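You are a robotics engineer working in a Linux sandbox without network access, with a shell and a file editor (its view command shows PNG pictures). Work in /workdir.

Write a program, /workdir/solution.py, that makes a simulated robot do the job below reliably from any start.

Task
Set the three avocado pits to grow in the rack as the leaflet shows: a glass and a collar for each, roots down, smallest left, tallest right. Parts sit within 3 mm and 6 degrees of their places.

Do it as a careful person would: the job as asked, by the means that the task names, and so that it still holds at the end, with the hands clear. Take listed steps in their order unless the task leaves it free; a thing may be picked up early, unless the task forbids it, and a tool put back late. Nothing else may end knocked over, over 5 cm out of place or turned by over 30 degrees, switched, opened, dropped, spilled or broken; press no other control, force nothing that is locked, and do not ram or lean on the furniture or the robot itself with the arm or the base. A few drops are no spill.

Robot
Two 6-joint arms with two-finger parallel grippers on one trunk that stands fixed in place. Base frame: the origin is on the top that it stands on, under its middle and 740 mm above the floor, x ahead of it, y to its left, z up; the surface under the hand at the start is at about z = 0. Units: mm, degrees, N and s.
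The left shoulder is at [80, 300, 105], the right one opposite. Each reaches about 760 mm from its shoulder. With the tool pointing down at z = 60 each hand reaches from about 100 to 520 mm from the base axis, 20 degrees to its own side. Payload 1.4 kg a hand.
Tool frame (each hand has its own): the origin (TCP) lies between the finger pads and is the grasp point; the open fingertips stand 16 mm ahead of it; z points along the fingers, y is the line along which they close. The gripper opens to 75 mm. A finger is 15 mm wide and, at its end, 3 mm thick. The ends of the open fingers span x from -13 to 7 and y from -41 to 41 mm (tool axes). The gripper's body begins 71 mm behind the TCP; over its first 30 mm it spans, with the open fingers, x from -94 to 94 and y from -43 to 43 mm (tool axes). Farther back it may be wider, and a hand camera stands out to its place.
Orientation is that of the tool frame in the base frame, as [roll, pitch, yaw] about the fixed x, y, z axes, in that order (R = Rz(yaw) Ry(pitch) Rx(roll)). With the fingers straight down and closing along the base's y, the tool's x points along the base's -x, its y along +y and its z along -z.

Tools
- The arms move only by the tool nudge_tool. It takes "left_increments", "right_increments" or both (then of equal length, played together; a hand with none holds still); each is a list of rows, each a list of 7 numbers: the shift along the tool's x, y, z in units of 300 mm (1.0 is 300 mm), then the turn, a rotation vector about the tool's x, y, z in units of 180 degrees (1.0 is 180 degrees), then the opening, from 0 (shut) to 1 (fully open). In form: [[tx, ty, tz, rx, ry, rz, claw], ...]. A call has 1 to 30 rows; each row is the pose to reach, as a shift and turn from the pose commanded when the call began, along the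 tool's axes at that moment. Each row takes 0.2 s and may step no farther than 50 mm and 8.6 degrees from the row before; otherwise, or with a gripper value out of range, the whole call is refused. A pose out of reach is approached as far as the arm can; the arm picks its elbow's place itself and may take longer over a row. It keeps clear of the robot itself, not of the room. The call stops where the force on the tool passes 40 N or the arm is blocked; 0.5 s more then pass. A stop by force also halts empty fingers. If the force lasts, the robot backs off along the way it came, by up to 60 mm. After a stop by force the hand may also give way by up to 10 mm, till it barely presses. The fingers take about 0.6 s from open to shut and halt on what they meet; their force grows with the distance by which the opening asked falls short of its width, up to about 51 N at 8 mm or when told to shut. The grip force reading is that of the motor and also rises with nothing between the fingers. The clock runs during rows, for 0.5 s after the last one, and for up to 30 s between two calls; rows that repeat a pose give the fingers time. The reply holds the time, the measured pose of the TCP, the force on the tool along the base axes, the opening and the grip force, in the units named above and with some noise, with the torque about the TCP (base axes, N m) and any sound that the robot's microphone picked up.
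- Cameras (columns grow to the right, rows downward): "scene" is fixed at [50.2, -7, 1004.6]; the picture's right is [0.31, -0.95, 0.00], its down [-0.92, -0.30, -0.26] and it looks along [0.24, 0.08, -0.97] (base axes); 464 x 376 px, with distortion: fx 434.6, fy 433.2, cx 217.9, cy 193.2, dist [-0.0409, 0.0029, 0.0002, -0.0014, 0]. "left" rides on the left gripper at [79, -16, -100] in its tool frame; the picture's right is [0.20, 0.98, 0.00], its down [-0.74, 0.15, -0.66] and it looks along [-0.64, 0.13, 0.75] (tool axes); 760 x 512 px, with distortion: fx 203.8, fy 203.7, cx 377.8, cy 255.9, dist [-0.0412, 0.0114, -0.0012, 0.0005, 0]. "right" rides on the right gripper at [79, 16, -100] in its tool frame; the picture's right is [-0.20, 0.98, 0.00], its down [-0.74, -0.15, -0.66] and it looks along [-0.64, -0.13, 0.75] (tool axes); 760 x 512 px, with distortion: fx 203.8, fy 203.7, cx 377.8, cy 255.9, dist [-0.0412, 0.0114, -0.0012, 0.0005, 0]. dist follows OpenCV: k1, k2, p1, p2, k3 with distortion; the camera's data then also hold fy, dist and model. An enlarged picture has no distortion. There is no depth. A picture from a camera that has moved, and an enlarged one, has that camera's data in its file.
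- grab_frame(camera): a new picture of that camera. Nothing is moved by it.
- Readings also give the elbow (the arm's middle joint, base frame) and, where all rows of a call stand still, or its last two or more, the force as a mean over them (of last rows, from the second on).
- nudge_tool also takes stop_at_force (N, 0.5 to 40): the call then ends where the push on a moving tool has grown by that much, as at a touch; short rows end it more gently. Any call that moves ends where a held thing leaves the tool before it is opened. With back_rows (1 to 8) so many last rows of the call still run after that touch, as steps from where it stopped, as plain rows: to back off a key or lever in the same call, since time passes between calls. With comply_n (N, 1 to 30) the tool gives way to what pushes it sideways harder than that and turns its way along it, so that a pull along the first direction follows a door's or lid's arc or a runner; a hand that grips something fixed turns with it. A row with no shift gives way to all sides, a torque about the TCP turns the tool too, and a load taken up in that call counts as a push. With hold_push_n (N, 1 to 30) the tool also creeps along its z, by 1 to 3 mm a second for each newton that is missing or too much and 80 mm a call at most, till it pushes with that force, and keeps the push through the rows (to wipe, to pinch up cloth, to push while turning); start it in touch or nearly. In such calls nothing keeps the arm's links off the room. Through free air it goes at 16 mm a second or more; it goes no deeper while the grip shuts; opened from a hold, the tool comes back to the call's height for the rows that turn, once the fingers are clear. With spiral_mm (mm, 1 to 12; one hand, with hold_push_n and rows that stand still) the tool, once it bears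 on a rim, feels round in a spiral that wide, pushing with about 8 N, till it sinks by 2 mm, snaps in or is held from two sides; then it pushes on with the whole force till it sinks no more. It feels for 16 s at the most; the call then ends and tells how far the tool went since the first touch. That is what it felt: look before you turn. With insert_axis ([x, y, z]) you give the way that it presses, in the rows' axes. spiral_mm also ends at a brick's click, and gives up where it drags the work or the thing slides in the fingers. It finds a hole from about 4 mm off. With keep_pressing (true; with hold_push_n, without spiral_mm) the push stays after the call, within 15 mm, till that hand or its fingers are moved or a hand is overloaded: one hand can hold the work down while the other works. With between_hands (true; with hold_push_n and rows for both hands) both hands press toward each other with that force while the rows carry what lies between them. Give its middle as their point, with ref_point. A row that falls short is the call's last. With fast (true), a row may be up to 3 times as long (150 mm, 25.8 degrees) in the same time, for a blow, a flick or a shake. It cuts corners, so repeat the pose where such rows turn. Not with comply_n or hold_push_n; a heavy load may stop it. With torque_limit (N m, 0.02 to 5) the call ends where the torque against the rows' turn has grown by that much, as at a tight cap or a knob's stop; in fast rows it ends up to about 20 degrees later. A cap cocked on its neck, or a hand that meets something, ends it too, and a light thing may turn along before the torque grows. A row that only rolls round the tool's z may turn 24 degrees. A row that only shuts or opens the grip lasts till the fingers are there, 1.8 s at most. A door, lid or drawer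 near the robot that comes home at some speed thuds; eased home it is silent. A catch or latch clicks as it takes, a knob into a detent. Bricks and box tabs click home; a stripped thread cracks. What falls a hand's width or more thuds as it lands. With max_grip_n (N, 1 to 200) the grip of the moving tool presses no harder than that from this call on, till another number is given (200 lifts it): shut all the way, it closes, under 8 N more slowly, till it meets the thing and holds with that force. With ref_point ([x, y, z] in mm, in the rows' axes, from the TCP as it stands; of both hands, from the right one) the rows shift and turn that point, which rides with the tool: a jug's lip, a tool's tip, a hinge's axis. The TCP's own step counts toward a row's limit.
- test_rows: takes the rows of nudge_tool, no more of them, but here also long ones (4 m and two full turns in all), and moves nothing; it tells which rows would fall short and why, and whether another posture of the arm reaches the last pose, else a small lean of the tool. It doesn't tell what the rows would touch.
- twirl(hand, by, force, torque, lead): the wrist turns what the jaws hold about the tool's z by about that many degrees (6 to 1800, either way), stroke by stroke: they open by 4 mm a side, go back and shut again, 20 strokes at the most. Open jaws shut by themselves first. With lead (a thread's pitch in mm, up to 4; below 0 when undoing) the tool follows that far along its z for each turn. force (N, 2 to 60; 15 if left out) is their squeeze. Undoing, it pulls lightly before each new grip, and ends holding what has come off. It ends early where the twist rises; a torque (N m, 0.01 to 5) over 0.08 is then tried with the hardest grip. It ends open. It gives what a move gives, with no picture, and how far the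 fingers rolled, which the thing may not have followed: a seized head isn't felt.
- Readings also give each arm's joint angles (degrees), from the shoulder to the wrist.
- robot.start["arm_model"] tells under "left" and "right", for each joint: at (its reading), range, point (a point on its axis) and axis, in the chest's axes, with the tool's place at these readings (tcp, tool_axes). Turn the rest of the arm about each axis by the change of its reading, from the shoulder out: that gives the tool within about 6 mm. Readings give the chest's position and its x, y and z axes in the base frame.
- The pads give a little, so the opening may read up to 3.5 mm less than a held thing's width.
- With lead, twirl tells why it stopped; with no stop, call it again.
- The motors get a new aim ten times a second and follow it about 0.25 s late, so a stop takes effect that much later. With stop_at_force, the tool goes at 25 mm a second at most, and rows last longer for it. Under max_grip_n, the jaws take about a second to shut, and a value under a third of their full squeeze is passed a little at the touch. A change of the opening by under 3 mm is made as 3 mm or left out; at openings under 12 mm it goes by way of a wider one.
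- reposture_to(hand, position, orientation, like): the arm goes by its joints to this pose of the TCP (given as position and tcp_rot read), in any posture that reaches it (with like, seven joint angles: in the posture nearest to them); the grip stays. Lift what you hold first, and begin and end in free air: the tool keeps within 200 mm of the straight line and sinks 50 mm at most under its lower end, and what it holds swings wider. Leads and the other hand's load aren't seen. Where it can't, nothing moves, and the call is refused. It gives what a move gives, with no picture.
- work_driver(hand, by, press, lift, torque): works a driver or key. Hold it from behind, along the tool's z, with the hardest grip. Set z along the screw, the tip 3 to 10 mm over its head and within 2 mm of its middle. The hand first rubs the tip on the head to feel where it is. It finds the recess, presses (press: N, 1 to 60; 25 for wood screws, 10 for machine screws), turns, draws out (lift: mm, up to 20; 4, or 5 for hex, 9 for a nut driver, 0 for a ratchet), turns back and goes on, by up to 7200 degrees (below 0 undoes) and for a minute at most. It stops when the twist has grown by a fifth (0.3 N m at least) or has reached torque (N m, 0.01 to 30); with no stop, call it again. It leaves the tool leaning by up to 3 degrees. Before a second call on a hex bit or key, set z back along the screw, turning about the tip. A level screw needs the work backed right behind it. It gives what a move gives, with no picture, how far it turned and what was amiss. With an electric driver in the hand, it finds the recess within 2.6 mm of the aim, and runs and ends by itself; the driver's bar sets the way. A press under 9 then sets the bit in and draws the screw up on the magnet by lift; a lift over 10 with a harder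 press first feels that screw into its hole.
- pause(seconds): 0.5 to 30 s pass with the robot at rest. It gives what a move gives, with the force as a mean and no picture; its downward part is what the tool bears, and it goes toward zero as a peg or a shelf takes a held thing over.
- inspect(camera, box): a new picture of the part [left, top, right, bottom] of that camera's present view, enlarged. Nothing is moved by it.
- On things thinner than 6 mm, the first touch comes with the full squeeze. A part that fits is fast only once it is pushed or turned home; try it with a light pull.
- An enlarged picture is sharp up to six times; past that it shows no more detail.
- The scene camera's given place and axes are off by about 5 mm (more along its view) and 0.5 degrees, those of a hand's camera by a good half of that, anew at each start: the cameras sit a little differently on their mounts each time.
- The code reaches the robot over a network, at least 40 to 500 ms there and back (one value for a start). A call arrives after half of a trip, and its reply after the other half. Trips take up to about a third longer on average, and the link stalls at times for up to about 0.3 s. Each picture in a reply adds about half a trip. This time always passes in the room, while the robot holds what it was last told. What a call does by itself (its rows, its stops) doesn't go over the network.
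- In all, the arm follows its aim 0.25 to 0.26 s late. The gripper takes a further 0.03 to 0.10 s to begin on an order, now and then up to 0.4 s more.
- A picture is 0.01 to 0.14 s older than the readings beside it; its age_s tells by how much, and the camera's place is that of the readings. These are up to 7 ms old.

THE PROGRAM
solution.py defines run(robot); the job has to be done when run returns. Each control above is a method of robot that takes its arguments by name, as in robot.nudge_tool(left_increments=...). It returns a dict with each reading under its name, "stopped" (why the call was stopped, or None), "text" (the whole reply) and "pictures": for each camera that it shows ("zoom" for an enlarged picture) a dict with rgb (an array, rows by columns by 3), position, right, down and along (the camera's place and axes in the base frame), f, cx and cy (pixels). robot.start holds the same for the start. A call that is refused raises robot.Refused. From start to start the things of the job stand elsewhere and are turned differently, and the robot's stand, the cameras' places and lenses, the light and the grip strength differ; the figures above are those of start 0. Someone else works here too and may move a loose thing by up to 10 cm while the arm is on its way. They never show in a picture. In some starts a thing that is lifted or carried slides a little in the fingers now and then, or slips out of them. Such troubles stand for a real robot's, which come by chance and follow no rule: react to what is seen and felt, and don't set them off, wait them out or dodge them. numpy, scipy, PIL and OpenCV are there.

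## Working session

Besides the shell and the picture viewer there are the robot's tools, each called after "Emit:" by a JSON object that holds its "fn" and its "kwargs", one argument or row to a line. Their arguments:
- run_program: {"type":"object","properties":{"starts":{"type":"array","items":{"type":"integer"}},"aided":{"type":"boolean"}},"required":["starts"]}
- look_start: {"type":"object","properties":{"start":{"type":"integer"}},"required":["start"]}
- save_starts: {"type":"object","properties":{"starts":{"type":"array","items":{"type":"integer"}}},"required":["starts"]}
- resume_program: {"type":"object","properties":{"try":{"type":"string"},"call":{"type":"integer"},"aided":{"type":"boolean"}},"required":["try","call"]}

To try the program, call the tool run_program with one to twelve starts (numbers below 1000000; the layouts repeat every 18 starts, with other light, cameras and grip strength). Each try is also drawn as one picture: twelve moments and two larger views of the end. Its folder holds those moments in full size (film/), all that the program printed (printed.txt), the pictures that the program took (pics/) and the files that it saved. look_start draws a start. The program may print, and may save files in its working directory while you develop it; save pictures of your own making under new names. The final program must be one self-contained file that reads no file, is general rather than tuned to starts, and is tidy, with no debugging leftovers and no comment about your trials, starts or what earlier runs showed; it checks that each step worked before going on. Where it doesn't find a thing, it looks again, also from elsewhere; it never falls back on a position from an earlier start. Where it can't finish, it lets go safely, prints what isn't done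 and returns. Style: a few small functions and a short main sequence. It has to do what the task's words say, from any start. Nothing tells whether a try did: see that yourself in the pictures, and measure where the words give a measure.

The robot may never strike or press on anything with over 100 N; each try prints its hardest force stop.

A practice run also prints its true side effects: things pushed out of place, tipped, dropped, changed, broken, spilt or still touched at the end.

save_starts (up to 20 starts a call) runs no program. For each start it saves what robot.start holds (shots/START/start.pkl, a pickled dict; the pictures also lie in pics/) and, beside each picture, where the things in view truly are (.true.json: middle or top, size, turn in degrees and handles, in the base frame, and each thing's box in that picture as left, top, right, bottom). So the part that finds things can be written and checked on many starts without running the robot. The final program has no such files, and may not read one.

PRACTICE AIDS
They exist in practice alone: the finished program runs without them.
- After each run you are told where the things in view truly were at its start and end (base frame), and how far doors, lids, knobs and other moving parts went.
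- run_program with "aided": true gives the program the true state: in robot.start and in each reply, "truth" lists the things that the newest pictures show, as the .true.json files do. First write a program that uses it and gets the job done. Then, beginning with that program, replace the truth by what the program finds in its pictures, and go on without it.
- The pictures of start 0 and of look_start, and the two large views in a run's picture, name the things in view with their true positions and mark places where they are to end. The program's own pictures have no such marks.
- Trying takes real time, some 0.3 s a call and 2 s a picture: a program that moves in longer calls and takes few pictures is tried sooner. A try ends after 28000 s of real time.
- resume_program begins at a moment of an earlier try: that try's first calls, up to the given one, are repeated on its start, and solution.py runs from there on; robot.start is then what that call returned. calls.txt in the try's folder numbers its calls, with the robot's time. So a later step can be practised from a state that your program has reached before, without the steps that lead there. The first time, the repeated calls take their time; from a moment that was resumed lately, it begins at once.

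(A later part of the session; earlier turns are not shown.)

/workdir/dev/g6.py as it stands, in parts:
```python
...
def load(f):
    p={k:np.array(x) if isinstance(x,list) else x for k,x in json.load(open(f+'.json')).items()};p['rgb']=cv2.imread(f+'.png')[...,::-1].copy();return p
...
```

```bash
cd /workdir && ls -la . src dev runs && wc -l src/*.py dev/*.py
```

```text
.:
total 44
drwxr-xr-x  9 agent agent 4096 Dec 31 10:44 .
drwxr-xr-x 22 root  root  4096 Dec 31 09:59 ..
drwxr-xr-x  3 agent agent 4096 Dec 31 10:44 dev
drwxr-xr-x  2 agent agent 4096 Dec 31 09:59 pics
drwxr-xr-x  9 agent agent 4096 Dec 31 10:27 runs
drwxr-xr-x 20 agent agent 4096 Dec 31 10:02 shots
-rw-r--r--  1 agent agent 2242 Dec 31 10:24 solution.py
drwxr-xr-x  2 agent agent 4096 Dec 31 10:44 src
drwxr-xr-x  3 agent agent 4096 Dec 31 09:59 start0
drwxr-xr-x  2 agent agent 4096 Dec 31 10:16 view

dev:
total 488
drwxr-xr-x 3 agent agent   4096 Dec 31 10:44 .
drwxr-xr-x 9 agent agent   4096 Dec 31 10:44 ..
drwxr-xr-x 2 agent agent   4096 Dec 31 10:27 __pycache__
-rw-r--r-- 1 agent agent    321 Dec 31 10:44 build.py
-rw-r--r-- 1 agent agent   2064 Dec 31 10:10 ex.py
-rw-r--r-- 1 agent agent   1175 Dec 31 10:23 g1.py
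-rw-r--r-- 1 agent agent    794 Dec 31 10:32 g2.py
-rw-r--r-- 1 agent agent   1468 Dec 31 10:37 g3.py
-rw-r--r-- 1 agent agent   1931 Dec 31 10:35 g4.py
-rw-r--r-- 1 agent agent    660 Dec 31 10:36 g5.py
-rw-r--r-- 1 agent agent   1463 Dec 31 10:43 g6.py
-rw-r--r-- 1 agent agent   2625 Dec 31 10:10 kin.py
-rw-r--r-- 1 agent agent    496 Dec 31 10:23 mock.py
-rw-r--r-- 1 agent agent   1257 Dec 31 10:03 overview.py
-rw-r--r-- 1 agent agent 393797 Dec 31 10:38 poses.pkl
-rw-r--r-- 1 agent agent  27018 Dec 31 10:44 sol.py
-rw-r--r-- 1 agent agent   3684 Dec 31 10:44 t1.py
-rw-r--r-- 1 agent agent    819 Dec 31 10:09 tile.py
-rw-r--r-- 1 agent agent   4464 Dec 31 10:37 vis0.py

runs:
total 36
drwxr-xr-x 9 agent agent 4096 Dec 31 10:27 .
drwxr-xr-x 9 agent agent 4096 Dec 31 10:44 ..
drwxr-xr-x 3 agent agent 4096 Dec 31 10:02 002_start1
drwxr-xr-x 4 agent agent 4096 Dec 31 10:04 003_start0
drwxr-xr-x 4 agent agent 4096 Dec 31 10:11 004_start0
drwxr-xr-x 4 agent agent 4096 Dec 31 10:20 005_start0
drwxr-xr-x 4 agent agent 4096 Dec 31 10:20 005_start17
drwxr-xr-x 4 agent agent 4096 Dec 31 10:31 006_start0
drwxr-xr-x 4 agent agent 4096 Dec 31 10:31 006_start17

src:
total 44
drwxr-xr-x 2 agent agent 4096 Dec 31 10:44 .
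drwxr-xr-x 9 agent agent 4096 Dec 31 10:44 ..
-rw-r--r-- 1 agent agent  765 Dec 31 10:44 00_head.py
-rw-r--r-- 1 agent agent 1825 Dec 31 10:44 10_pose.py
-rw-r--r-- 1 agent agent 7222 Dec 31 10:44 20_shape.py
-rw-r--r-- 1 agent agent 9900 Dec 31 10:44 30_arm.py
-rw-r--r-- 1 agent agent 7308 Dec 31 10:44 40_pic.py
   25 src/00_head.py
   61 src/10_pose.py
  160 src/20_shape.py
  240 src/30_arm.py
  150 src/40_pic.py
    6 dev/build.py
   37 dev/ex.py
   26 dev/g1.py
   18 dev/g2.py
   21 dev/g3.py
   24 dev/g4.py
   14 dev/g5.py
   24 dev/g6.py
   61 dev/kin.py
    9 dev/mock.py
   23 dev/overview.py
  634 dev/sol.py
   56 dev/t1.py
   16 dev/tile.py
   71 dev/vis0.py
 1676 total
```

```bash
cd /workdir && cat src/00_head.py src/10_pose.py src/20_shape.py src/30_arm.py
```

```text
"""Set three avocado pits to grow in the sprouting rack.

The outlines of known shapes are fitted to the pictures. One Kalman filter takes
these fits and keeps both the places of the things and the errors of the arms
and cameras. Grips and paths are planned on that estimate, and each part is
looked at before it is taken, while it is held and after it is let go.

Units are mm, degrees and N. A pose is a 4 x 4 matrix; most functions also take
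a stack of them.
"""
from collections import namedtuple
from itertools import accumulate, product

import cv2
import numpy as np
from scipy import ndimage
from scipy.spatial.transform import Rotation

X, Y, Z = 0, 1, 2


class Setback(Exception):
    """A step did not work out; the job may go on after a new look."""


# ------------------------------------------------------------------------ poses

def shift(position):
    position = np.asarray(position, float)
    pose = np.tile(np.eye(4), position.shape[:-1] + (1, 1))
    pose[..., :3, 3] = position
    return pose


def slide(axis, distance):
    return shift(np.multiply.outer(distance, np.eye(3)[axis]))


def turn(axis, degrees):
    angle = np.radians(degrees)
    pose = np.tile(np.eye(4), np.shape(angle) + (1, 1))
    i, j = (axis + 1) % 3, (axis + 2) % 3
    pose[..., i, i] = pose[..., j, j] = np.cos(angle)
    pose[..., j, i], pose[..., i, j] = np.sin(angle), -np.sin(angle)
    return pose


def inverse(pose):
    result = np.array(pose)
    result[..., :3, :3] = np.swapaxes(pose[..., :3, :3], -1, -2)
    result[..., :3, 3:] = -result[..., :3, :3] @ pose[..., :3, 3:]
    return result


def moved(pose, points):
    """Points (n x 3) given in the pose's frame, in the frame around it."""
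    rotation = np.swapaxes(pose[..., :3, :3], -1, -2)
    return np.asarray(points, float) @ rotation + pose[..., None, :3, 3]


def from_twist(twist):
    """The pose for a shift and a rotation vector."""
    pose = shift(twist[..., :3])
    pose[..., :3, :3] = Rotation.from_rotvec(twist[..., 3:], degrees=True).as_matrix()
    return pose


def twist_between(start, end):
    """Shift and rotation vector from one pose to another, in the first one's axes."""
    step = inverse(start) @ end
    rotation = Rotation.from_matrix(step[..., :3, :3]).as_rotvec(degrees=True)
    return np.concatenate([step[..., :3, 3], rotation], -1)


def length(vectors):
    return np.sqrt(np.einsum("...i,...i", vectors, vectors))


def unit(vectors):
    return vectors / (length(vectors)[..., None] + 1e-9)


def tilt(pose):
    return np.degrees(np.arccos(np.clip(pose[..., Z, Z], -1, 1)))


# ----------------------------------------------------------------------- shapes

# A colour is (red - green, green - blue) over the brightness, how far a pixel of
# it may stray from that, and the least step that its outline shows.
WOOD = (0.115, 0.12, 0.09, 0.04)
CLAY = (0.21, 0.08, 0.09, 0.04)
SEED = (0.155, 0.115, 0.07, 0.025)
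ROOT = (0.025, 0.07, 0.06, 0.02)
STEM = (0.06, 0.14, 0.10, 0.025)
GLASS = (-0.08, 0.02, 9.0, 0.006)
LEAF = (-0.14, 0.22, 0.13, 0.04)

# Short pieces of edge: where they are, how they run, the normals of the two
# faces that meet there, the colour inside, and whether the edge also shows
# where it is no outline.
Edges = namedtuple("Edges", "points tangents normals colours creases")
# distance: signed distance function. balls: spheres (x, y, z, r) that fill it.
Shape = namedtuple("Shape", "distance edges balls colour")


def joined(parts):
    return Edges(*(np.concatenate(column) for column in zip(*parts)))


def edge_pieces(points, tangents, first, second, colour, crease=False):
    points, tangents, first, second = np.broadcast_arrays(points, tangents, first, second)
    count = len(points)
    return Edges(points, tangents, np.stack([first, second], 1),
                 np.tile(colour, (count, 1)), np.full(count, crease))


def straight_edge(start, end, first, second):
    run = np.subtract(end, start, dtype=float)
    points = np.linspace(start, end, int(length(run) / 5) + 2)[1:-1]
    return edge_pieces(points, unit(run), first, second, WOOD)


def around(radius, height, offset=0.0):
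    angles = np.radians(np.arange(0, 360, 7.5) + offset)
    return np.c_[radius * np.cos(angles), radius * np.sin(angles), np.full(48, height)]


def round_edge(corner, first, second, colour, crease=False, centre=(0, 0, 0)):
    """A circle; the corner and the two normals are given as (radial, axial)."""
    return edge_pieces(around(*corner) + centre, around(1, 0, 90), around(*first),
                       around(*second), colour, crease)


def turned_edges(profile, colour, creases=(), pitch=2.5):
    """Edges of a body of revolution, from its (radius, height) line going up."""
    profile = np.array(profile, float)
    runs = np.diff(profile, axis=0)
    normals = unit(runs)[:, ::-1] * (1, -1)
    parts = [round_edge(profile[i], normals[i - 1], normals[i], colour, i in creases)
             for i in range(1, len(runs))]
    for start, run, normal in zip(profile, runs, normals):
        count = int(length(run) / pitch) + 1
        for part in (np.arange(count) + 0.5) / count:
            parts.append(edge_pieces(
                around(*(start + part * run), 3.75), around(*unit(run), 3.75),
                around(*normal), around(*normal, 7.5), colour))
    return joined(parts)


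def turned_distance(profile):
    """Signed distance to a body of revolution, tabulated near its section."""
    low, high, fine = np.array([-40, -100]), np.array([40, 110]), 4
    section = np.vstack([profile, np.array(profile)[::-1] * (-1, 1)])
    mask = np.zeros((fine * (high - low) + 1)[::-1], np.uint8)
    cv2.fillPoly(mask, [np.rint((section - low) * fine).astype(np.int32)], 1)
    table = (ndimage.distance_transform_edt(1 - mask)
             - ndimage.distance_transform_edt(mask)) / fine

    def distance(points):
        place = np.stack([length(points[..., :2]), points[..., Z]], -1)
        near = np.clip(place, low, high)
        cell = np.rint((near - low) * fine).astype(int)
        return table[cell[..., 1], cell[..., 0]] + length(place - near)
    return distance


def box_distance(points, centre, half):
    beyond = np.abs(points - centre) - half
    return length(np.maximum(beyond, 0)) + np.minimum(beyond.max(-1), 0)


def ball_row(start, end, radius, count):
    return np.c_[np.linspace(start, end, count), np.full(count, radius)]


def ball_ring(radius, height, size):
    return np.c_[around(radius - size, height)[::6], np.full(8, size)]


HOLE_PITCH, HOLE_RADIUS, RACK_FLOOR, RACK_TOP = 78, 20.6, 20, 82


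def rack_distance(points):
    folded = np.concatenate([np.abs(points[..., :2]), points[..., 2:]], -1)
    off_hole = np.minimum(folded[..., X], np.abs(folded[..., X] - HOLE_PITCH))
    top = np.maximum(box_distance(folded, (0, 0, 77), (130, 32, 5)),
                     HOLE_RADIUS - np.hypot(off_hole, folded[..., Y]))
    base = box_distance(folded, (0, 0, 11), (130, 45, 9))
    post = box_distance(folded, (123, 0, 46), (7, 32, 26))
    return np.minimum(top, np.minimum(base, post))


def rack_shape():
    """The origin is under the middle; the labelled front looks along -y."""
    parts = []
    for (width, z, up), side in product(
            [(31.8, 81.8, 1), (31.8, 72.3, -1), (44.55, 19.2, 1), (44.55, 2.7, -1)], (-1, 1)):
        x, y = 129.75 * side, width * side
        parts.append(straight_edge((-x, y, z), (x, y, z), (0, 0, up), (0, side, 0)))
        parts.append(straight_edge((x, -y, z), (x, y, z), (0, 0, up), (side, 0, 0)))
    for end, side in product((-1, 1), repeat=2):
        x, y = 129.75 * end, 31.8 * side
        parts.append(straight_edge((x, y, 20), (x, y, 82), (end, 0, 0), (0, side, 0)))
    for x, (z, up) in product((-HOLE_PITCH, 0, HOLE_PITCH), [(82, 1), (72.3, -1)]):
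        parts.append(round_edge((HOLE_RADIUS, z), (0, up), (-1, 0), WOOD, up > 0, (x, 0, 0)))
    balls = [ball_row((-122, side * y, z), (122, side * y, z), 8, 12)
             for (y, z), side in product([(26, 77), (37, 12)], (-1, 1))]
    return Shape(rack_distance, joined(parts), np.vstack(balls), WOOD)


def glass_shape():
    """The origin is in the middle of the foot."""
    profile = [(0, 0), (19.3, 0), (20, 0.7), (20, 90), (0, 90)]
    balls = [ball_row((0, 0, 20), (0, 0, 70), 20, 4), ball_ring(20, 4, 4), ball_ring(20, 86, 4)]
    return Shape(turned_distance(profile), turned_edges(profile, GLASS),
                 np.vstack(balls), GLASS)


def collar_shape():
    """The origin is in the middle of the foot."""
    profile = [(6.5, 0), (16, 0), (16, 7), (27, 16), (27, 23.3), (26.3, 24), (23.5, 24),
               (6.5, 4), (6.5, 0)]
    balls = [ball_ring(27, 20, 4), ball_ring(16, 4, 4)]
    return Shape(turned_distance(profile), turned_edges(profile, CLAY, creases=[6]),
                 np.vstack(balls), CLAY)


def pit_shape(root_end, stem_end, leafy=False):
    """The origin is in the middle of the seed, whose stem points along z."""
    seed = [(2.3, -21.8), (6, -21), (12.3, -17.3), (16.7, -11), (18, -4), (17.2, 4.3),
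            (14, 12), (8.8, 18.5), (2, 22)]
    root = [(0, root_end), (1.3, root_end), seed[0]]
    stem = [seed[-1], (1.9, stem_end), (0, stem_end)]
    crown = [(11, stem_end + 12), (12, stem_end + 22), (0, stem_end + 22)]
    edges = [turned_edges(seed, SEED), turned_edges(root, ROOT, pitch=4)]
    balls = [[(0, 0, -3, 18), (0, 0, 8, 14)], ball_row((0, 0, root_end + 2), (0, 0, -28), 2, 6)]
    if stem_end > 30:
        edges.append(turned_edges(stem[:2] if leafy else stem, STEM))
        balls.append(ball_row((0, 0, 28), (0, 0, stem_end - 2), 2, 5))
    if leafy:
        balls.append([(0, 0, stem_end + 13, 13)])
    profile = root + seed + (stem[:2] + crown if leafy else stem)
    return Shape(turned_distance(profile), joined(edges), np.vstack(balls), SEED)


# ------------------------------------------------------------------ the estimate

class Estimate:
    """A Kalman filter on small errors, to which arms and things add blocks."""

    def __init__(self):
        self.errors, self.covariance = np.zeros(0), np.zeros((0, 0))

    def add(self, spread):
        block = np.arange(len(spread)) + len(self.errors)
        self.errors = np.pad(self.errors, (0, len(spread)))
        self.covariance = np.pad(self.covariance, (0, len(spread)))
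        self.reset(block, spread)
        return block

    def reset(self, block, spread, kept=0.0):
        """Forget these errors, or all but the kept share of them."""
        self.errors[block] *= kept
        self.covariance[block] *= kept
        self.covariance[:, block] *= kept
        self.loosen(block, np.sqrt(1 - kept ** 2) * np.array(spread))

    def loosen(self, block, spread):
        self.covariance[block, block] += np.square(spread)

    def jacobian(self, pose_function, block):
        """How the pose that the function gives depends on these errors."""
        here, probes = pose_function(), []
        for index in block:
            self.errors[index] += 0.01
            probes.append(pose_function())
            self.errors[index] -= 0.01
        result = np.zeros((6, len(self.errors)))
        result[:, block] = twist_between(here, np.array(probes)).T / 0.01
        return result

    def spread_of(self, jacobian):
        return jacobian @ self.covariance @ jacobian.T

    def surprise(self, jacobian, offset, noise):
        return offset @ np.linalg.solve(self.spread_of(jacobian) + noise, offset)

    def update(self, jacobian, offset, noise):
        linked = jacobian @ self.covariance
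        gain = np.linalg.solve(self.spread_of(jacobian) + noise, linked).T
        self.errors += gain @ offset
        self.covariance -= gain @ linked
        self.covariance = (self.covariance + self.covariance.T) / 2


def spread(distance, angle):
    return np.repeat([distance, angle], 3).astype(float)


def level_spread(distance, angle):
    """The spread of a pose that is free only along the table."""
    return np.array([distance, distance, 0, 0, 0, angle], float)


class Thing:
    """Something rigid that stands in the room, or rides on an arm or a thing."""

    def __init__(self, estimate, name, shape=None):
        self.estimate, self.name, self.shape = estimate, name, shape
        self.block = estimate.add(spread(0, 0))
        self.local = self.carrier = None
        self.freedom = spread(0, 0)

    @property
    def known(self):
        return self.local is not None

    def put(self, pose, freedom, carrier=None):
        """Start afresh from this pose; freedom is how far off it may be."""
        self.local = inverse(carrier.pose()) @ pose if carrier else pose
        self.carrier, self.freedom = carrier, freedom
        self.estimate.reset(self.block, freedom)

    def forget(self):
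        self.local = self.carrier = None

    def pose(self):
        origin = shift(self.local[:3, 3])
        error = from_twist(self.estimate.errors[self.block])
        local = origin @ error @ inverse(origin) @ self.local
        return self.carrier.pose() @ local if self.carrier else local

    def blocks(self):
        return np.r_[self.block, self.carrier.blocks()] if self.carrier else self.block

    def distance(self, points):
        return self.shape.distance(moved(inverse(self.pose()), points))


# --------------------------------------------------------------------- the arms

JOINT_LOW = np.array([-100, -88, 2, -88, 2, -118])
JOINT_HIGH = np.array([120, 118, 175, 88, 178, 118])
UPPER_ARM, FOREARM, WRIST = 264, (-60, 0, 245), 74
WRIST_TO_TOOL = np.array([44, 0, 166.3])
FULL_GAP = 75


def link_poses(side, joints):
    """Poses of the six links of an ideal arm on its base; the last is the tool."""
    q = np.moveaxis(joints, -1, 0)
    return list(accumulate([
        turn(Z, -side * q[0]),
        slide(X, 20) @ turn(Y, q[1]),
        slide(Z, UPPER_ARM) @ turn(Y, q[2]),
        shift(FOREARM) @ turn(Y, q[3]),
        slide(Z, WRIST) @ turn(X, side * (90 - q[4])),
        turn(Z, -side * q[5]) @ shift(WRIST_TO_TOOL)], np.matmul))


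def joints_for(side, tool):
    """Joint angles of an ideal arm for a tool pose on its base; nan out of reach."""
    x, y, z = np.moveaxis(moved(tool, [-WRIST_TO_TOOL])[..., 0, :], -1, 0)
    swing = np.arctan2(y, x)
    axes = turn(Z, -np.degrees(swing)) @ tool
    pitch = np.arctan2(axes[..., X, Z], axes[..., Z, Z]) % (2 * np.pi)
    yaw = np.arcsin(np.clip(axes[..., Y, Z], -1, 1))
    roll = np.arctan2(axes[..., Y, X], axes[..., Y, Y])
    out, up = np.hypot(x, y) - 20 - WRIST * np.sin(pitch), z - WRIST * np.cos(pitch)
    forearm = length(np.array(FOREARM))
    cosine = (out ** 2 + up ** 2 - UPPER_ARM ** 2 - forearm ** 2) / (2 * UPPER_ARM * forearm)
    bend = np.arccos(np.where(np.abs(cosine) < 0.97, cosine, np.nan))
    shoulder = np.arctan2(out, up) - np.arctan2(forearm * np.sin(bend),
                                                UPPER_ARM + forearm * np.cos(bend))
    elbow = bend - np.arctan2(FOREARM[X], FOREARM[Z])
    return np.degrees(np.stack([-side * swing, shoulder, elbow, pitch - shoulder - elbow,
                                np.pi / 2 + side * yaw, -side * roll], -1))


def gravity_torques(joints):
    """Roughly what the arm's own weight asks of each joint, in N m."""
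    q = np.radians(np.moveaxis(joints, -1, 0))
    pitch = q[1] + q[2] + q[3]
    wrist = (1 + 0.5 * np.sin(q[4])) * np.sin(pitch) - 0.2 * np.cos(pitch)
    elbow = wrist + 5 * np.sin(q[1] + q[2] - 0.24)
    return np.stack([0 * wrist, elbow + 8 * np.sin(q[1]), elbow, wrist,
                     -0.5 * np.cos(pitch) * np.cos(q[4]), 0 * wrist], -1)


def joint_margin(joints):
    """Degrees to the nearest joint limit; negative for what can't be reached."""
    margin = np.minimum(joints - JOINT_LOW, JOINT_HIGH - joints).min(-1)
    return np.nan_to_num(margin, nan=-99)


def hand_balls(side, gap):
    """Spheres that fill the fingers, the gripper and its camera, in the tool frame."""
    sections = [(14.5, -6, 1.6, 3), (9, -9, 2.2, 3), (2, -14, 3.2, 3), (-7, -20, 4.5, 3),
                (-18, -30, 6.5, 3), (-32, -50, 8.5, 4), (-52, -96, 11, 5)]
    balls = [ball_row((7.5 - size, sign * (gap / 2 + size), z),
                      (back + size, sign * (gap / 2 + size), z), size, count)
             for (z, back, size, count), sign in product(sections, (-1, 1))]
    balls += [ball_row((x, -34, -68), (x, 34, -68), 12, 4) for x in (-4, -44, -84)]
    balls += [ball_row((-44, 0, -100), (-44, 0, -168), 31, 3),
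              ball_row((0, -3 * side, -117), (54, -12 * side, -109), 6, 5),
              [(-82, 0, -92, 19), (81, -16 * side, -103, 19)]]
    return np.vstack(balls)


LINK_BALLS = [
    ball_row((0, 0, -60), (10, 0, 0), 48, 2),
    ball_row((0, 0, 70), (0, 0, 210), 38, 4),
    np.vstack([[(-15, 0, 5, 58)], ball_row((-60, 0, 60), (-60, 0, 245), 34, 6)]),
    ball_row((-62, 0, 15), (-62, 0, 72), 36, 2),
    np.zeros((0, 4))]


class Arm:
    """One arm: its readings, its last command, and the errors found in it."""

    PLAY = spread(0.45, 0.15)

    def __init__(self, estimate, name, start):
        self.estimate, self.name = estimate, name
        self.side = 1 if name == "left" else -1
        self.foot = shift(np.add(start["chest position"], (60, 300 * self.side, 0)))
        self.foot_errors = estimate.add(spread(3, 0.6))
        self.offsets = estimate.add([1, 1, 1, 2, 1.5, 2])
        self.sag = estimate.add([0, 0.08, 0.1, 0.5, 0.5, 0])
        self.gains = estimate.add([0.003] * 6)
        self.play = estimate.add(self.PLAY)
        self.held, self.gap = None, FULL_GAP
        self.read(start)
        self.command = self.reading

    def read(self, reply):
        reading = shift(reply[self.name + "_position"])
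        angles = reply[self.name + "_tcp_rot"]
        reading[:3, :3] = Rotation.from_euler("xyz", angles, degrees=True).as_matrix()
        self.reading = reading
        self.felt_gap = reply[self.name + "_finger_gap"]
        self.force = np.array(reply[self.name + "_contact_force"])

    @property
    def joints(self):
        return joints_for(self.side, inverse(self.foot) @ self.reading)

    def reading_at(self, joints):
        return self.foot @ link_poses(self.side, joints)[-1]

    def joint_errors(self, joints):
        errors = self.estimate.errors
        return (errors[self.offsets] + errors[self.sag] * gravity_torques(joints)
                + errors[self.gains] * joints)

    def true_foot(self):
        return self.foot @ from_twist(self.estimate.errors[self.foot_errors])

    def links(self, joints):
        """Where the links truly are at these joint readings."""
        foot = self.true_foot()
        poses = [foot @ link for link in link_poses(self.side, joints + self.joint_errors(joints))]
        poses[-1] = poses[-1] @ from_twist(self.estimate.errors[self.play])
        return poses

    def solve(self, tool):
        """The joint readings at which the tool truly has this pose."""
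        play = from_twist(self.estimate.errors[self.play])
        ideal = joints_for(self.side, inverse(self.true_foot()) @ tool @ inverse(play))
        return ideal - self.joint_errors(ideal - self.joint_errors(ideal))

    def pose(self):
        return self.links(self.joints)[-1]

    def blocks(self):
        return np.r_[self.foot_errors, self.offsets, self.sag, self.gains, self.play]

    def balls(self, joints, gap, first_link=0):
        """Centres and radii of the spheres that fill the arm in the room."""
        groups = (LINK_BALLS + [hand_balls(self.side, gap)])[first_link:]
        links = self.links(joints)[first_link:]
        centres = [moved(link, group[:, :3]) for link, group in zip(links, groups)]
        return np.concatenate(centres, -2), np.vstack(groups)[:, 3]
```

```bash
cd /workdir && cat src/40_pic.py dev/t1.py dev/ex.py dev/build.py
```

```text
# --------------------------------------------------------------------- pictures

def given_pose(data):
    pose = shift(data["position"])
    axes = np.array([data["right"], data["down"], data["along"]]).T
    pose[:3, :3] = Rotation.from_matrix(axes).as_matrix()
    return pose


def grey_balance(rgb):
    """Channel gains that make the commonest bright colour, the table's, grey."""
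    pixels = cv2.blur(rgb.astype(np.float32), (5, 5))[::4, ::4].reshape(-1, 3) + 1
    pixels = pixels[(pixels.min(1) >= np.median(pixels.min(1))) & (pixels.max(1) < 250)]
    return 1 / np.median(pixels / pixels.mean(1, keepdims=True), axis=0)


def chroma(rgb):
    return -np.diff(rgb, axis=-1) / (rgb.sum(-1, keepdims=True) + 20)


class Picture:
    """A picture in balanced colours, with the lens of the camera that took it."""

    def __init__(self, data, camera, balance):
        self.camera = camera
        self.rgb = (data["rgb"] * balance).astype(np.float32)
        self.size = np.array(self.rgb.shape[1::-1])
        self.focal = np.array([data["f"], data.get("fy", data["f"])])
        self.centre = np.array([data["cx"], data["cy"]])
        self.distortion = data.get("dist", np.zeros(5))

    def project(self, points):
        """Pixels of points that are given in the camera's frame."""
        slopes = np.clip(points[..., :2] / np.maximum(points[..., 2:], 1e-3), -4, 4)
        x, y = np.moveaxis(slopes, -1, 0)
        k1, k2, p1, p2, k3 = self.distortion
        r2 = x * x + y * y
        radial = 1 + r2 * (k1 + r2 * (k2 + r2 * k3))
        bent = [x * radial + 2 * p1 * x * y + p2 * (r2 + 2 * x * x),
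                y * radial + 2 * p2 * x * y + p1 * (r2 + 2 * y * y)]
        return np.stack(bent, -1) * self.focal + self.centre

    def contains(self, pixels, border=3):
        return ((pixels >= border) & (pixels < self.size - border)).all(-1)

    def sample(self, pixels):
        grid = pixels.astype(np.float32)
        return cv2.remap(self.rgb, grid, None, cv2.INTER_LINEAR, borderMode=cv2.BORDER_REPLICATE)


def ray_hits(distance, starts, directions, lengths):
    """Which of these rays enter the shape that has this distance function."""
    travelled, hit = np.full(len(starts), 1.5), np.zeros(len(starts), bool)
    for _ in range(22):
        free = distance(starts + directions * np.minimum(travelled, lengths)[:, None])
        hit |= free < -0.7
        travelled += np.maximum(free, 0) + 1.5
    return hit


def visible_edges(shape, seen_pose, picture, hidden):
    """The edges of a shape that show at this pose in the camera's frame."""
    edges = shape.edges
    to_eye = inverse(seen_pose)[:3, 3] - edges.points
    facing = np.einsum("nki,ni->nk", edges.normals, to_eye) > 0
    outline = facing[:, 0] != facing[:, 1]
    chosen = np.flatnonzero(outline | (edges.creases & facing[:, 0]))
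    seen = moved(seen_pose, edges.points[chosen])
    rays = to_eye[chosen]
    covered = ray_hits(shape.distance, edges.points[chosen], unit(rays), length(rays))
    on_itself = ray_hits(shape.distance, edges.points[chosen], -unit(rays), 300)
    inner = on_itself | ~outline[chosen]
    keep = (picture.contains(picture.project(seen)) & ~covered & ~hidden(seen)
            & (edges.creases[chosen] | ~inner))
    return Edges(*(column[chosen[keep]] for column in edges[:4]), inner[keep])


def edge_lines(picture, edges, seen_pose):
    """Pixels of the edges, their outward normals, and their motion with the pose."""
    def pixels_at(points, pose=seen_pose):
        return picture.project(moved(pose, points))
    pixels = pixels_at(edges.points)
    normals = unit(pixels_at(edges.points + 0.1 * edges.tangents) - pixels)[:, ::-1] * (1, -1)
    outward = pixels_at(edges.points + 0.1 * edges.normals.sum(1)) - pixels
    normals *= np.where((outward * normals).sum(1) < 0, -1, 1)[:, None]
    probes = pixels_at(edges.points, seen_pose @ from_twist(0.01 * np.eye(6)))
    return pixels, normals, ((probes - pixels) * normals).sum(-1).T / 0.01


def edge_evidence(picture, edges, pixels, normals, reach):
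    """Offsets along each normal, and how much each looks like that edge."""
    pitch = max(0.5, reach / 30)
    offsets = np.arange(-reach - 3, reach + 3.1, pitch)
    lines = pixels[:, None] + normals[:, None] * offsets[:, None]
    along = normals[:, None, ::-1] * (1, -1)
    rgb = np.mean([picture.sample(lines + along * k) for k in (-3, -1.5, 0, 1.5, 3)], 0)
    rgb = ndimage.gaussian_filter1d(rgb, 0.6 / pitch, 1, mode="nearest")
    slope = length(np.gradient(rgb, axis=1)) / (rgb.mean((1, 2))[:, None] + 20)
    span = max(1, round(2.5 / pitch))
    local = ndimage.uniform_filter1d(slope ** 3, 2 * span + 1, 1) * (2 * span + 1)
    peak = slope ** 3 / (local + 1e-9)
    strangeness = length(chroma(rgb) - edges.colours[:, None, :2])
    inside, outside = np.roll(strangeness, span, 1), np.roll(strangeness, -span, 1)
    tolerance, least_step = edges.colours[:, 2:3], edges.colours[:, 3:4]
    outline = np.maximum(outside - inside, 0) / least_step * (inside < tolerance)
    crease = np.cbrt(local * pitch) / pitch / 0.06
    strength = np.where(edges.creases[:, None], crease, outline) ** 4
    return offsets[span:-span], (peak * strength / (1 + strength))[:, span:-span]


def match_edges(evidence, offsets, expected, width):
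    """For each edge, the offset near the expected one and the trust in it."""
    weights = evidence * np.exp(-0.5 * ((offsets - expected[:, None]) / width) ** 2)
    total = weights.sum(1) + 1e-9
    return weights @ offsets / total, total / (total + 0.3)


# offset: twist from the expected pose. noise: its covariance. share: how much of
# the outline that should show was found. count: how many pieces that outline has.
Fit = namedtuple("Fit", "offset noise share count")
NO_FIT = Fit(np.zeros(6), np.eye(6), 0.0, 0)


def fit_outline(picture, shape, seen_pose, prior, hidden):
    """Pull a shape onto the edges in the picture, from coarse to fine."""
    stiffness, offset, reach = np.linalg.inv(prior), np.zeros(6), None
    for _ in range(4):
        pose = seen_pose @ from_twist(offset)
        edges = visible_edges(shape, pose, picture, hidden)
        if np.sum(~edges.creases) < 12:
            return NO_FIT
        pixels, normals, jacobian = edge_lines(picture, edges, pose)
        doubt = np.sqrt(np.einsum("ni,ij,nj->n", jacobian, prior, jacobian))
        reach = np.clip(reach / 3 if reach else 2.5 * np.percentile(doubt, 80), 4, 150)
        offsets, evidence = edge_evidence(picture, edges, pixels, normals, reach)
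        if reach > 10:
            evidence[edges.creases] = 0
        step = np.zeros(6)
        for width in np.geomspace(reach / 2, max(reach / 8, 1.3), 14):
            found, trust = match_edges(evidence, offsets, jacobian @ step, width)
            weighted = jacobian.T * trust / width ** 2
            information = weighted @ jacobian
            step = np.linalg.solve(information + stiffness, weighted @ found - stiffness @ offset)
        offset = twist_between(seen_pose, pose @ from_twist(step))
    slack = max(1.3, 0.6 * picture.focal[0] / pose[Z, 3])
    trust = match_edges(evidence, offsets, jacobian @ step, slack)[1][~edges.creases]
    noise = np.linalg.inv(information + 1e-4 * np.eye(6))
    return Fit(offset, noise, np.mean(trust > 0.4), len(trust))


import pickle,sys,time,json
from sol import *
from tile import tile
np.set_printoptions(precision=2,suppress=True,linewidth=190)
SH=dict(rack=rack_shape(),glass=glass_shape(),collar=collar_shape(),split=pit_shape(-47.5,22.3),budding=pit_shape(-63.5,44.3),leafy=pit_shape(-82.5,74,True))
def replay(s,cb=None,verbose=False):
    st=pickle.load(open(f'shots/{s}/start.pkl','rb'));L=pickle.load(open(f'runs/006_start{s}/log.pkl','rb'))
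    E=Estimate();arms={h:Arm(E,h,st) for h in('left','right')};cams={};M={};bias={}
    for c in('scene','left','right'):
        cams[c]=Thing(E,c);T=given_pose(st['pictures'][c])
        if c=='scene': cams[c].put(T,spread(6,.5))
        else:
            a=arms[c];M[c]=inverse(a.reading)@T;M[c][:3,3]=(78.7,-16.3*a.side,-100);bias[c]=shift((a.reading@M[c]-T)[:3,3]);cams[c].put(a.pose()@M[c],spread(3,.25),a)
    bal={c:grey_balance(st['pictures'][c]['rgb']) for c in cams}
    things=[]
    for t in json.load(open(f'shots/{s}/pics/000_scene.true.json'))['things']:
        for k in SH:
            if k in t['name']:
                th=Thing(E,k,SH[k]);things.append(th)
                if 'avoc' in t['name']:
                    if s: things.pop();continue
                    yaw=dict(leafy=-101.4,budding=-58.2,split=-86.7)[k];off=dict(leafy=-6.7,budding=9.6,split=12.6)[k]
                    th.put(shift(t['centre'][:2]+[17.5])@turn(Z,yaw)@turn(Y,90)@slide(Z,off),np.array([2,2,.5,3,3,3]))
                else: th.put(shift(t['centre'][:2]+[0])@turn(Z,t['yaw']),level_spread(.4 if k=='rack' else 3,.4)+(0 if k=='rack' else spread(.3,.3)))
                th.t0=th.pose()
    for n,l in enumerate(L):
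        if l['tag']: continue
        c=l['cam'];pic=Picture(l['pic'],cams[c],bal[c])
        for a in arms.values(): a.read(l['r'])
        if c!='scene':
            arms[c].reading=bias[c]@given_pose(l['pic'])@inverse(M[c])
            if 'dist' in l['pic']: E.reset(arms[c].play,Arm.PLAY)
        for th in things:
            if th.name!='rack' and 'dist' in l['pic']: continue
            def hidden(P):
                C=cams[c].pose();W=moved(C,P);rays=C[:3,3]-W;h=np.zeros(len(P),bool)
                for o in things:
                    if o is not th: h|=ray_hits(o.distance,W,unit(rays),length(rays))
                for a in arms.values():
                    ce,r=a.balls(a.joints,a.felt_gap);ce=moved(inverse(C),ce);k=length(ce)>45;ce,r=ce[k],r[k]
                    t=np.clip(unit(P)@ce.T,0,length(P)[:,None]);h|=(length(t[...,None]*unit(P)[:,None]-ce)<r+4).any(1)
                return h
            rel=lambda:inverse(cams[c].pose())@th.pose()
            if not pic.contains(pic.project(rel()[:3,3]),-50): continue
            t0=time.time();J=E.jacobian(rel,np.union1d(cams[c].blocks(),th.blocks()))
            f=fit_outline(pic,th.shape,rel(),2*E.spread_of(J)+np.diag(spread(.7,.5)**2),hidden)
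            N=f.noise+np.diag(spread(.15,.1)**2);su=E.surprise(J,f.offset,N)
            if cb: cb(n,c,pic,th,rel()@from_twist(f.offset),f,hidden)
            if verbose and f.count and (th.name=='rack' and 'dist' in l['pic'] and n%4<2 or f.share<.6 or su>25): print(n,c,th.name,f.offset,np.sqrt(np.diag(f.noise))[:5],'share %.2f n %d chi %.0f t %.2f'%(f.share,f.count,su,time.time()-t0))
            if f.share>.6 and su<40 and (th.name=='rack' or n>25): E.update(J,f.offset,N)
    if verbose:
        for h,a in arms.items(): print(h,*[E.errors[b] for b in(a.foot_errors,a.offsets,a.sag,cams[h].block)],E.errors[a.gains]*100)
        for th in things: print(th.name,th.pose()[:3,3]-th.t0[:3,3],round(tilt(th.pose()),1))
    return arms,cams,things
if __name__=='__main__':
    for s in(0,17): replay(s,verbose=True)
import pickle
from kin import *
np.set_printoptions(precision=2,suppress=True,linewidth=170)
class Ex:
    def __init__(s,robot):
        s.robot=robot;s.r=robot.start;s.cmd={h:read(s.r,h) for h in SIDE};s.claw={h:1 for h in SIDE};s.log=[];s.f=open('log.txt','w')
    def send(s,h,Ts,**kw):
        for i in range(0,len(Ts),30):
            part=Ts[i:i+30]
            rows=[[float(x) for x in np.r_[diff(s.cmd[h],T)/[300,300,300,180,180,180],s.claw[h]]] for T in part]
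            s.r=s.robot.nudge_tool(**{h+'_increments':rows},**kw)
            s.cmd[h]=part[-1]
            if s.r['stopped'] or 'out of reach' in s.r['text']: print(s.r['text'])
        qc=ik(h,s.cmd[h])
        print(h,'t',s.r['time_s'],'err',read(s.r,h)[:3,3]-s.cmd[h][:3,3],'dq',joints(s.r,h)-qc,'q',qc,'F',s.r[h+'_contact_force'],file=s.f,flush=True)
    def go(s,h,T,**kw):
        q1=ik(h,T)
        if margin(q1)<2: print('skip',T[:3,3],q1);return False
        return s.goq(h,q1,**kw)
    def goq(s,h,q1,**kw):
        q0=ik(h,s.cmd[h]);n=1
        while True:
            Ts=[fk(h,q0+(q1-q0)*k/n) for k in range(n+1)]
            D=np.array([diff(a,b) for a,b in zip(Ts,Ts[1:])])
            if np.linalg.norm(D[:,:3],axis=1).max()<35 and np.linalg.norm(D[:,3:],axis=1).max()<7:break
            n+=1
        s.send(h,Ts[1:]+Ts[-1:],**kw);return True
    def pic(s,cam,box=None,tag=''):
        r=s.robot.inspect(camera=cam,box=[int(b) for b in box]) if box is not None else s.robot.grab_frame(camera=cam)
        p=r['pictures']['zoom' if box is not None else cam]
        s.log.append(dict(cam=cam,pic=p,tag=tag,truth=r.get('truth'),r={k:v for k,v in s.r.items() if k not in('pictures','truth')},cmd=dict(s.cmd)))
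        return p
    def zoom_at(s,P,half):
        p=s.robot.start['pictures']['scene'];d=np.array(P)-p['position'];z=d@p['along']
        u,v=p['cx']+p['f']*(d@p['right'])/z,p['cy']+p['f']*(d@p['down'])/z;w=half*p['f']/z
        return s.pic('scene',[max(0,u-w*1.2),max(0,v-w),min(464,u+w*1.2),min(376,v+w)])
    def save(s): pickle.dump(s.log,open('log.pkl','wb'))
import glob,sys
src=''.join(open(f).read() for f in sorted(glob.glob('/workdir/src/*.py'))).rstrip()+'\n'
open('/workdir/dev/sol.py','w').write(src)
if len(sys.argv)>1:
    extra=''.join('\n\n'+open(f'/workdir/dev/{a}.py').read() for a in sys.argv[1:] if a!='final')
    open('/workdir/solution.py','w').write(src+extra)
```

```bash
cd /workdir && ls start0/pics shots/0 shots/0/pics runs/006_start0 runs/004_start0 runs/003_start0 view | head -120; cat dev/tile.py dev/mock.py; python3 -c "
import json
d=json.load(open('shots/0/pics/000_scene.true.json'))
for t in d['things']: print(t)
print([k for k in d])"
```

```text
runs/003_start0:
calls.txt
film
film.png
pics
printed.txt
solution.py

runs/004_start0:
calls.txt
film
film.png
log.pkl
log.txt
pics
printed.txt
solution.py

runs/006_start0:
calls.txt
film
film.png
log.pkl
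log.txt
pics
printed.txt
solution.py

shots/0:
pics
start.pkl

shots/0/pics:
000_left.json
000_left.png
000_left.true.json
000_right.json
000_right.png
000_right.true.json
000_scene.json
000_scene.png
000_scene.true.json

start0/pics:
000_left.json
000_left.png
000_right.json
000_right.png
000_scene.json
000_scene.png

view:
a.png
b.png
ov0.png
ov1.png
ov2.png
import sys,cv2,numpy as np
def tile(ims,cols,out,w=None,labels=None):
    w=w or max(i.shape[1] for i in ims)
    ims=[cv2.resize(i,(w,int(round(i.shape[0]*w/i.shape[1]))),interpolation=cv2.INTER_AREA if w<i.shape[1] else cv2.INTER_CUBIC) for i in ims]
    h=max(i.shape[0] for i in ims)
    rows=(len(ims)+cols-1)//cols
    g=np.zeros((rows*h,cols*w,3),np.uint8)
    for k,i in enumerate(ims):
        i=i.copy()
        if labels: cv2.putText(i,str(labels[k]),(4,16),0,0.5,(0,255,255),1)
        g[k//cols*h:k//cols*h+i.shape[0],k%cols*w:k%cols*w+w]=i
    cv2.imwrite(out,g)
if __name__=='__main__':
    out,cols,w=sys.argv[1],int(sys.argv[2]),int(sys.argv[3])
    fs=sys.argv[4:]
    tile([cv2.imread(f) for f in fs],cols,out,w,[f.split('/')[-3][-7:]+'/'+f.split('/')[-1][:-4] if f.count('/')>1 else f for f in fs])
import sys,pickle,json,runpy,time,os
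s=sys.argv[1]
st=pickle.load(open(f'/workdir/shots/{s}/start.pkl','rb'));st['truth']=json.load(open(f'/workdir/shots/{s}/pics/000_scene.true.json'))['things']
class R:
    start=st;n=0
    def nudge_tool(s,**k): R.n+=1;return st
    def grab_frame(s,camera): return st
    def inspect(s,camera,box): return {'pictures':{'zoom':st['pictures'][camera]}}
os.chdir('/tmp');t=time.time();runpy.run_path('/workdir/solution.py')['run'](R());print(R.n,time.time()-t)
{'name': 'sprouting rack', 'centre': [273.0, -29.0, 41.0], 'size': [260.0, 90.0, 82.0], 'yaw': 13.0, 'tilt': 0, 'foot_top_z': [0.0, 82.0], 'box': [235, 155, 281, 278]}
{'name': 'tall glass', 'centre': [347.0, 177.0, 45.0], 'size': [40.0, 40.0, 90.0], 'yaw': 158.0, 'tilt': 0, 'foot_top_z': [0.0, 90.0], 'box': [173, 145, 193, 173]}
{'name': 'pit collar', 'centre': [263.0, 96.0, 12.0], 'size': [54.0, 54.0, 24.0], 'yaw': -77.0, 'tilt': 0, 'foot_top_z': [0.0, 24.0], 'box': [195, 194, 218, 218]}
{'name': 'tall glass', 'centre': [548.0, 304.0, 45.0], 'size': [40.0, 40.0, 90.0], 'yaw': -79.0, 'tilt': 0, 'foot_top_z': [0.0, 90.0], 'box': [155, 55, 171, 86]}
{'name': 'pit collar', 'centre': [267.0, 223.0, 12.0], 'size': [54.0, 54.0, 24.0], 'yaw': -121.0, 'tilt': 0, 'foot_top_z': [0.0, 24.0], 'box': [144, 177, 167, 201]}
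{'name': 'tall glass', 'centre': [422.0, 251.0, 45.0], 'size': [40.0, 40.0, 90.0], 'yaw': 50.0, 'tilt': 0, 'foot_top_z': [0.0, 90.0], 'box': [155, 107, 175, 138]}
{'name': 'pit collar', 'centre': [277.0, 319.0, 12.0], 'size': [54.0, 54.0, 24.0], 'yaw': -72.0, 'tilt': 0, 'foot_top_z': [0.0, 24.0], 'box': [107, 162, 131, 185]}
{'name': 'split avocado pit', 'centre': [238.0, -180.0, 17.0], 'size': [35.0, 36.0, 70.0], 'yaw': 18.0, 'tilt': 90, 'foot_top_z': [0.0, 35.0], 'box': [304, 245, 335, 262]}
{'name': 'budding avocado pit', 'centre': [154.0, -191.0, 17.0], 'size': [35.0, 36.0, 108.0], 'yaw': 49.0, 'tilt': 90, 'foot_top_z': [0.0, 35.0], 'box': [291, 280, 338, 297]}
{'name': 'leafy avocado pit', 'centre': [403.0, -209.0, 17.0], 'size': [35.0, 36.0, 179.0], 'yaw': 35.0, 'tilt': 90, 'foot_top_z': [0.0, 35.0], 'box': [314, 170, 383, 209]}
{'name': 'red cup', 'centre': [342.0, 424.0, 23.0], 'size': [57.0, 57.0, 46.0], 'yaw': -90.0, 'tilt': 0, 'foot_top_z': [0.0, 46.0], 'box': [90, 123, 99, 145]}
{'name': 'cup lid', 'centre': [432.0, 420.0, 11.0], 'size': [64.0, 64.0, 21.0], 'yaw': -90.0, 'tilt': 0, 'foot_top_z': [0.0, 21.0], 'box': [95, 96, 117, 120]}
{'name': 'cup lid', 'centre': [252.0, 416.0, 11.0], 'size': [64.0, 64.0, 21.0], 'yaw': -90.0, 'tilt': 0, 'foot_top_z': [0.0, 21.0]}
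{'name': 'purple cup', 'centre': [432.0, 513.0, 23.0], 'size': [57.0, 57.0, 46.0], 'yaw': -90.0, 'tilt': 0, 'foot_top_z': [0.0, 46.0], 'box': [54, 81, 64, 95]}
{'name': 'white cup', 'centre': [342.0, 513.0, 23.0], 'size': [57.0, 57.0, 46.0], 'yaw': -90.0, 'tilt': 0, 'foot_top_z': [0.0, 46.0], 'box': [55, 132, 62, 138]}
{'name': 'cup lid', 'centre': [252.0, 509.0, 11.0], 'size': [64.0, 64.0, 21.0], 'yaw': -90.0, 'tilt': 0, 'foot_top_z': [0.0, 21.0]}
['time_s', 'things']
```

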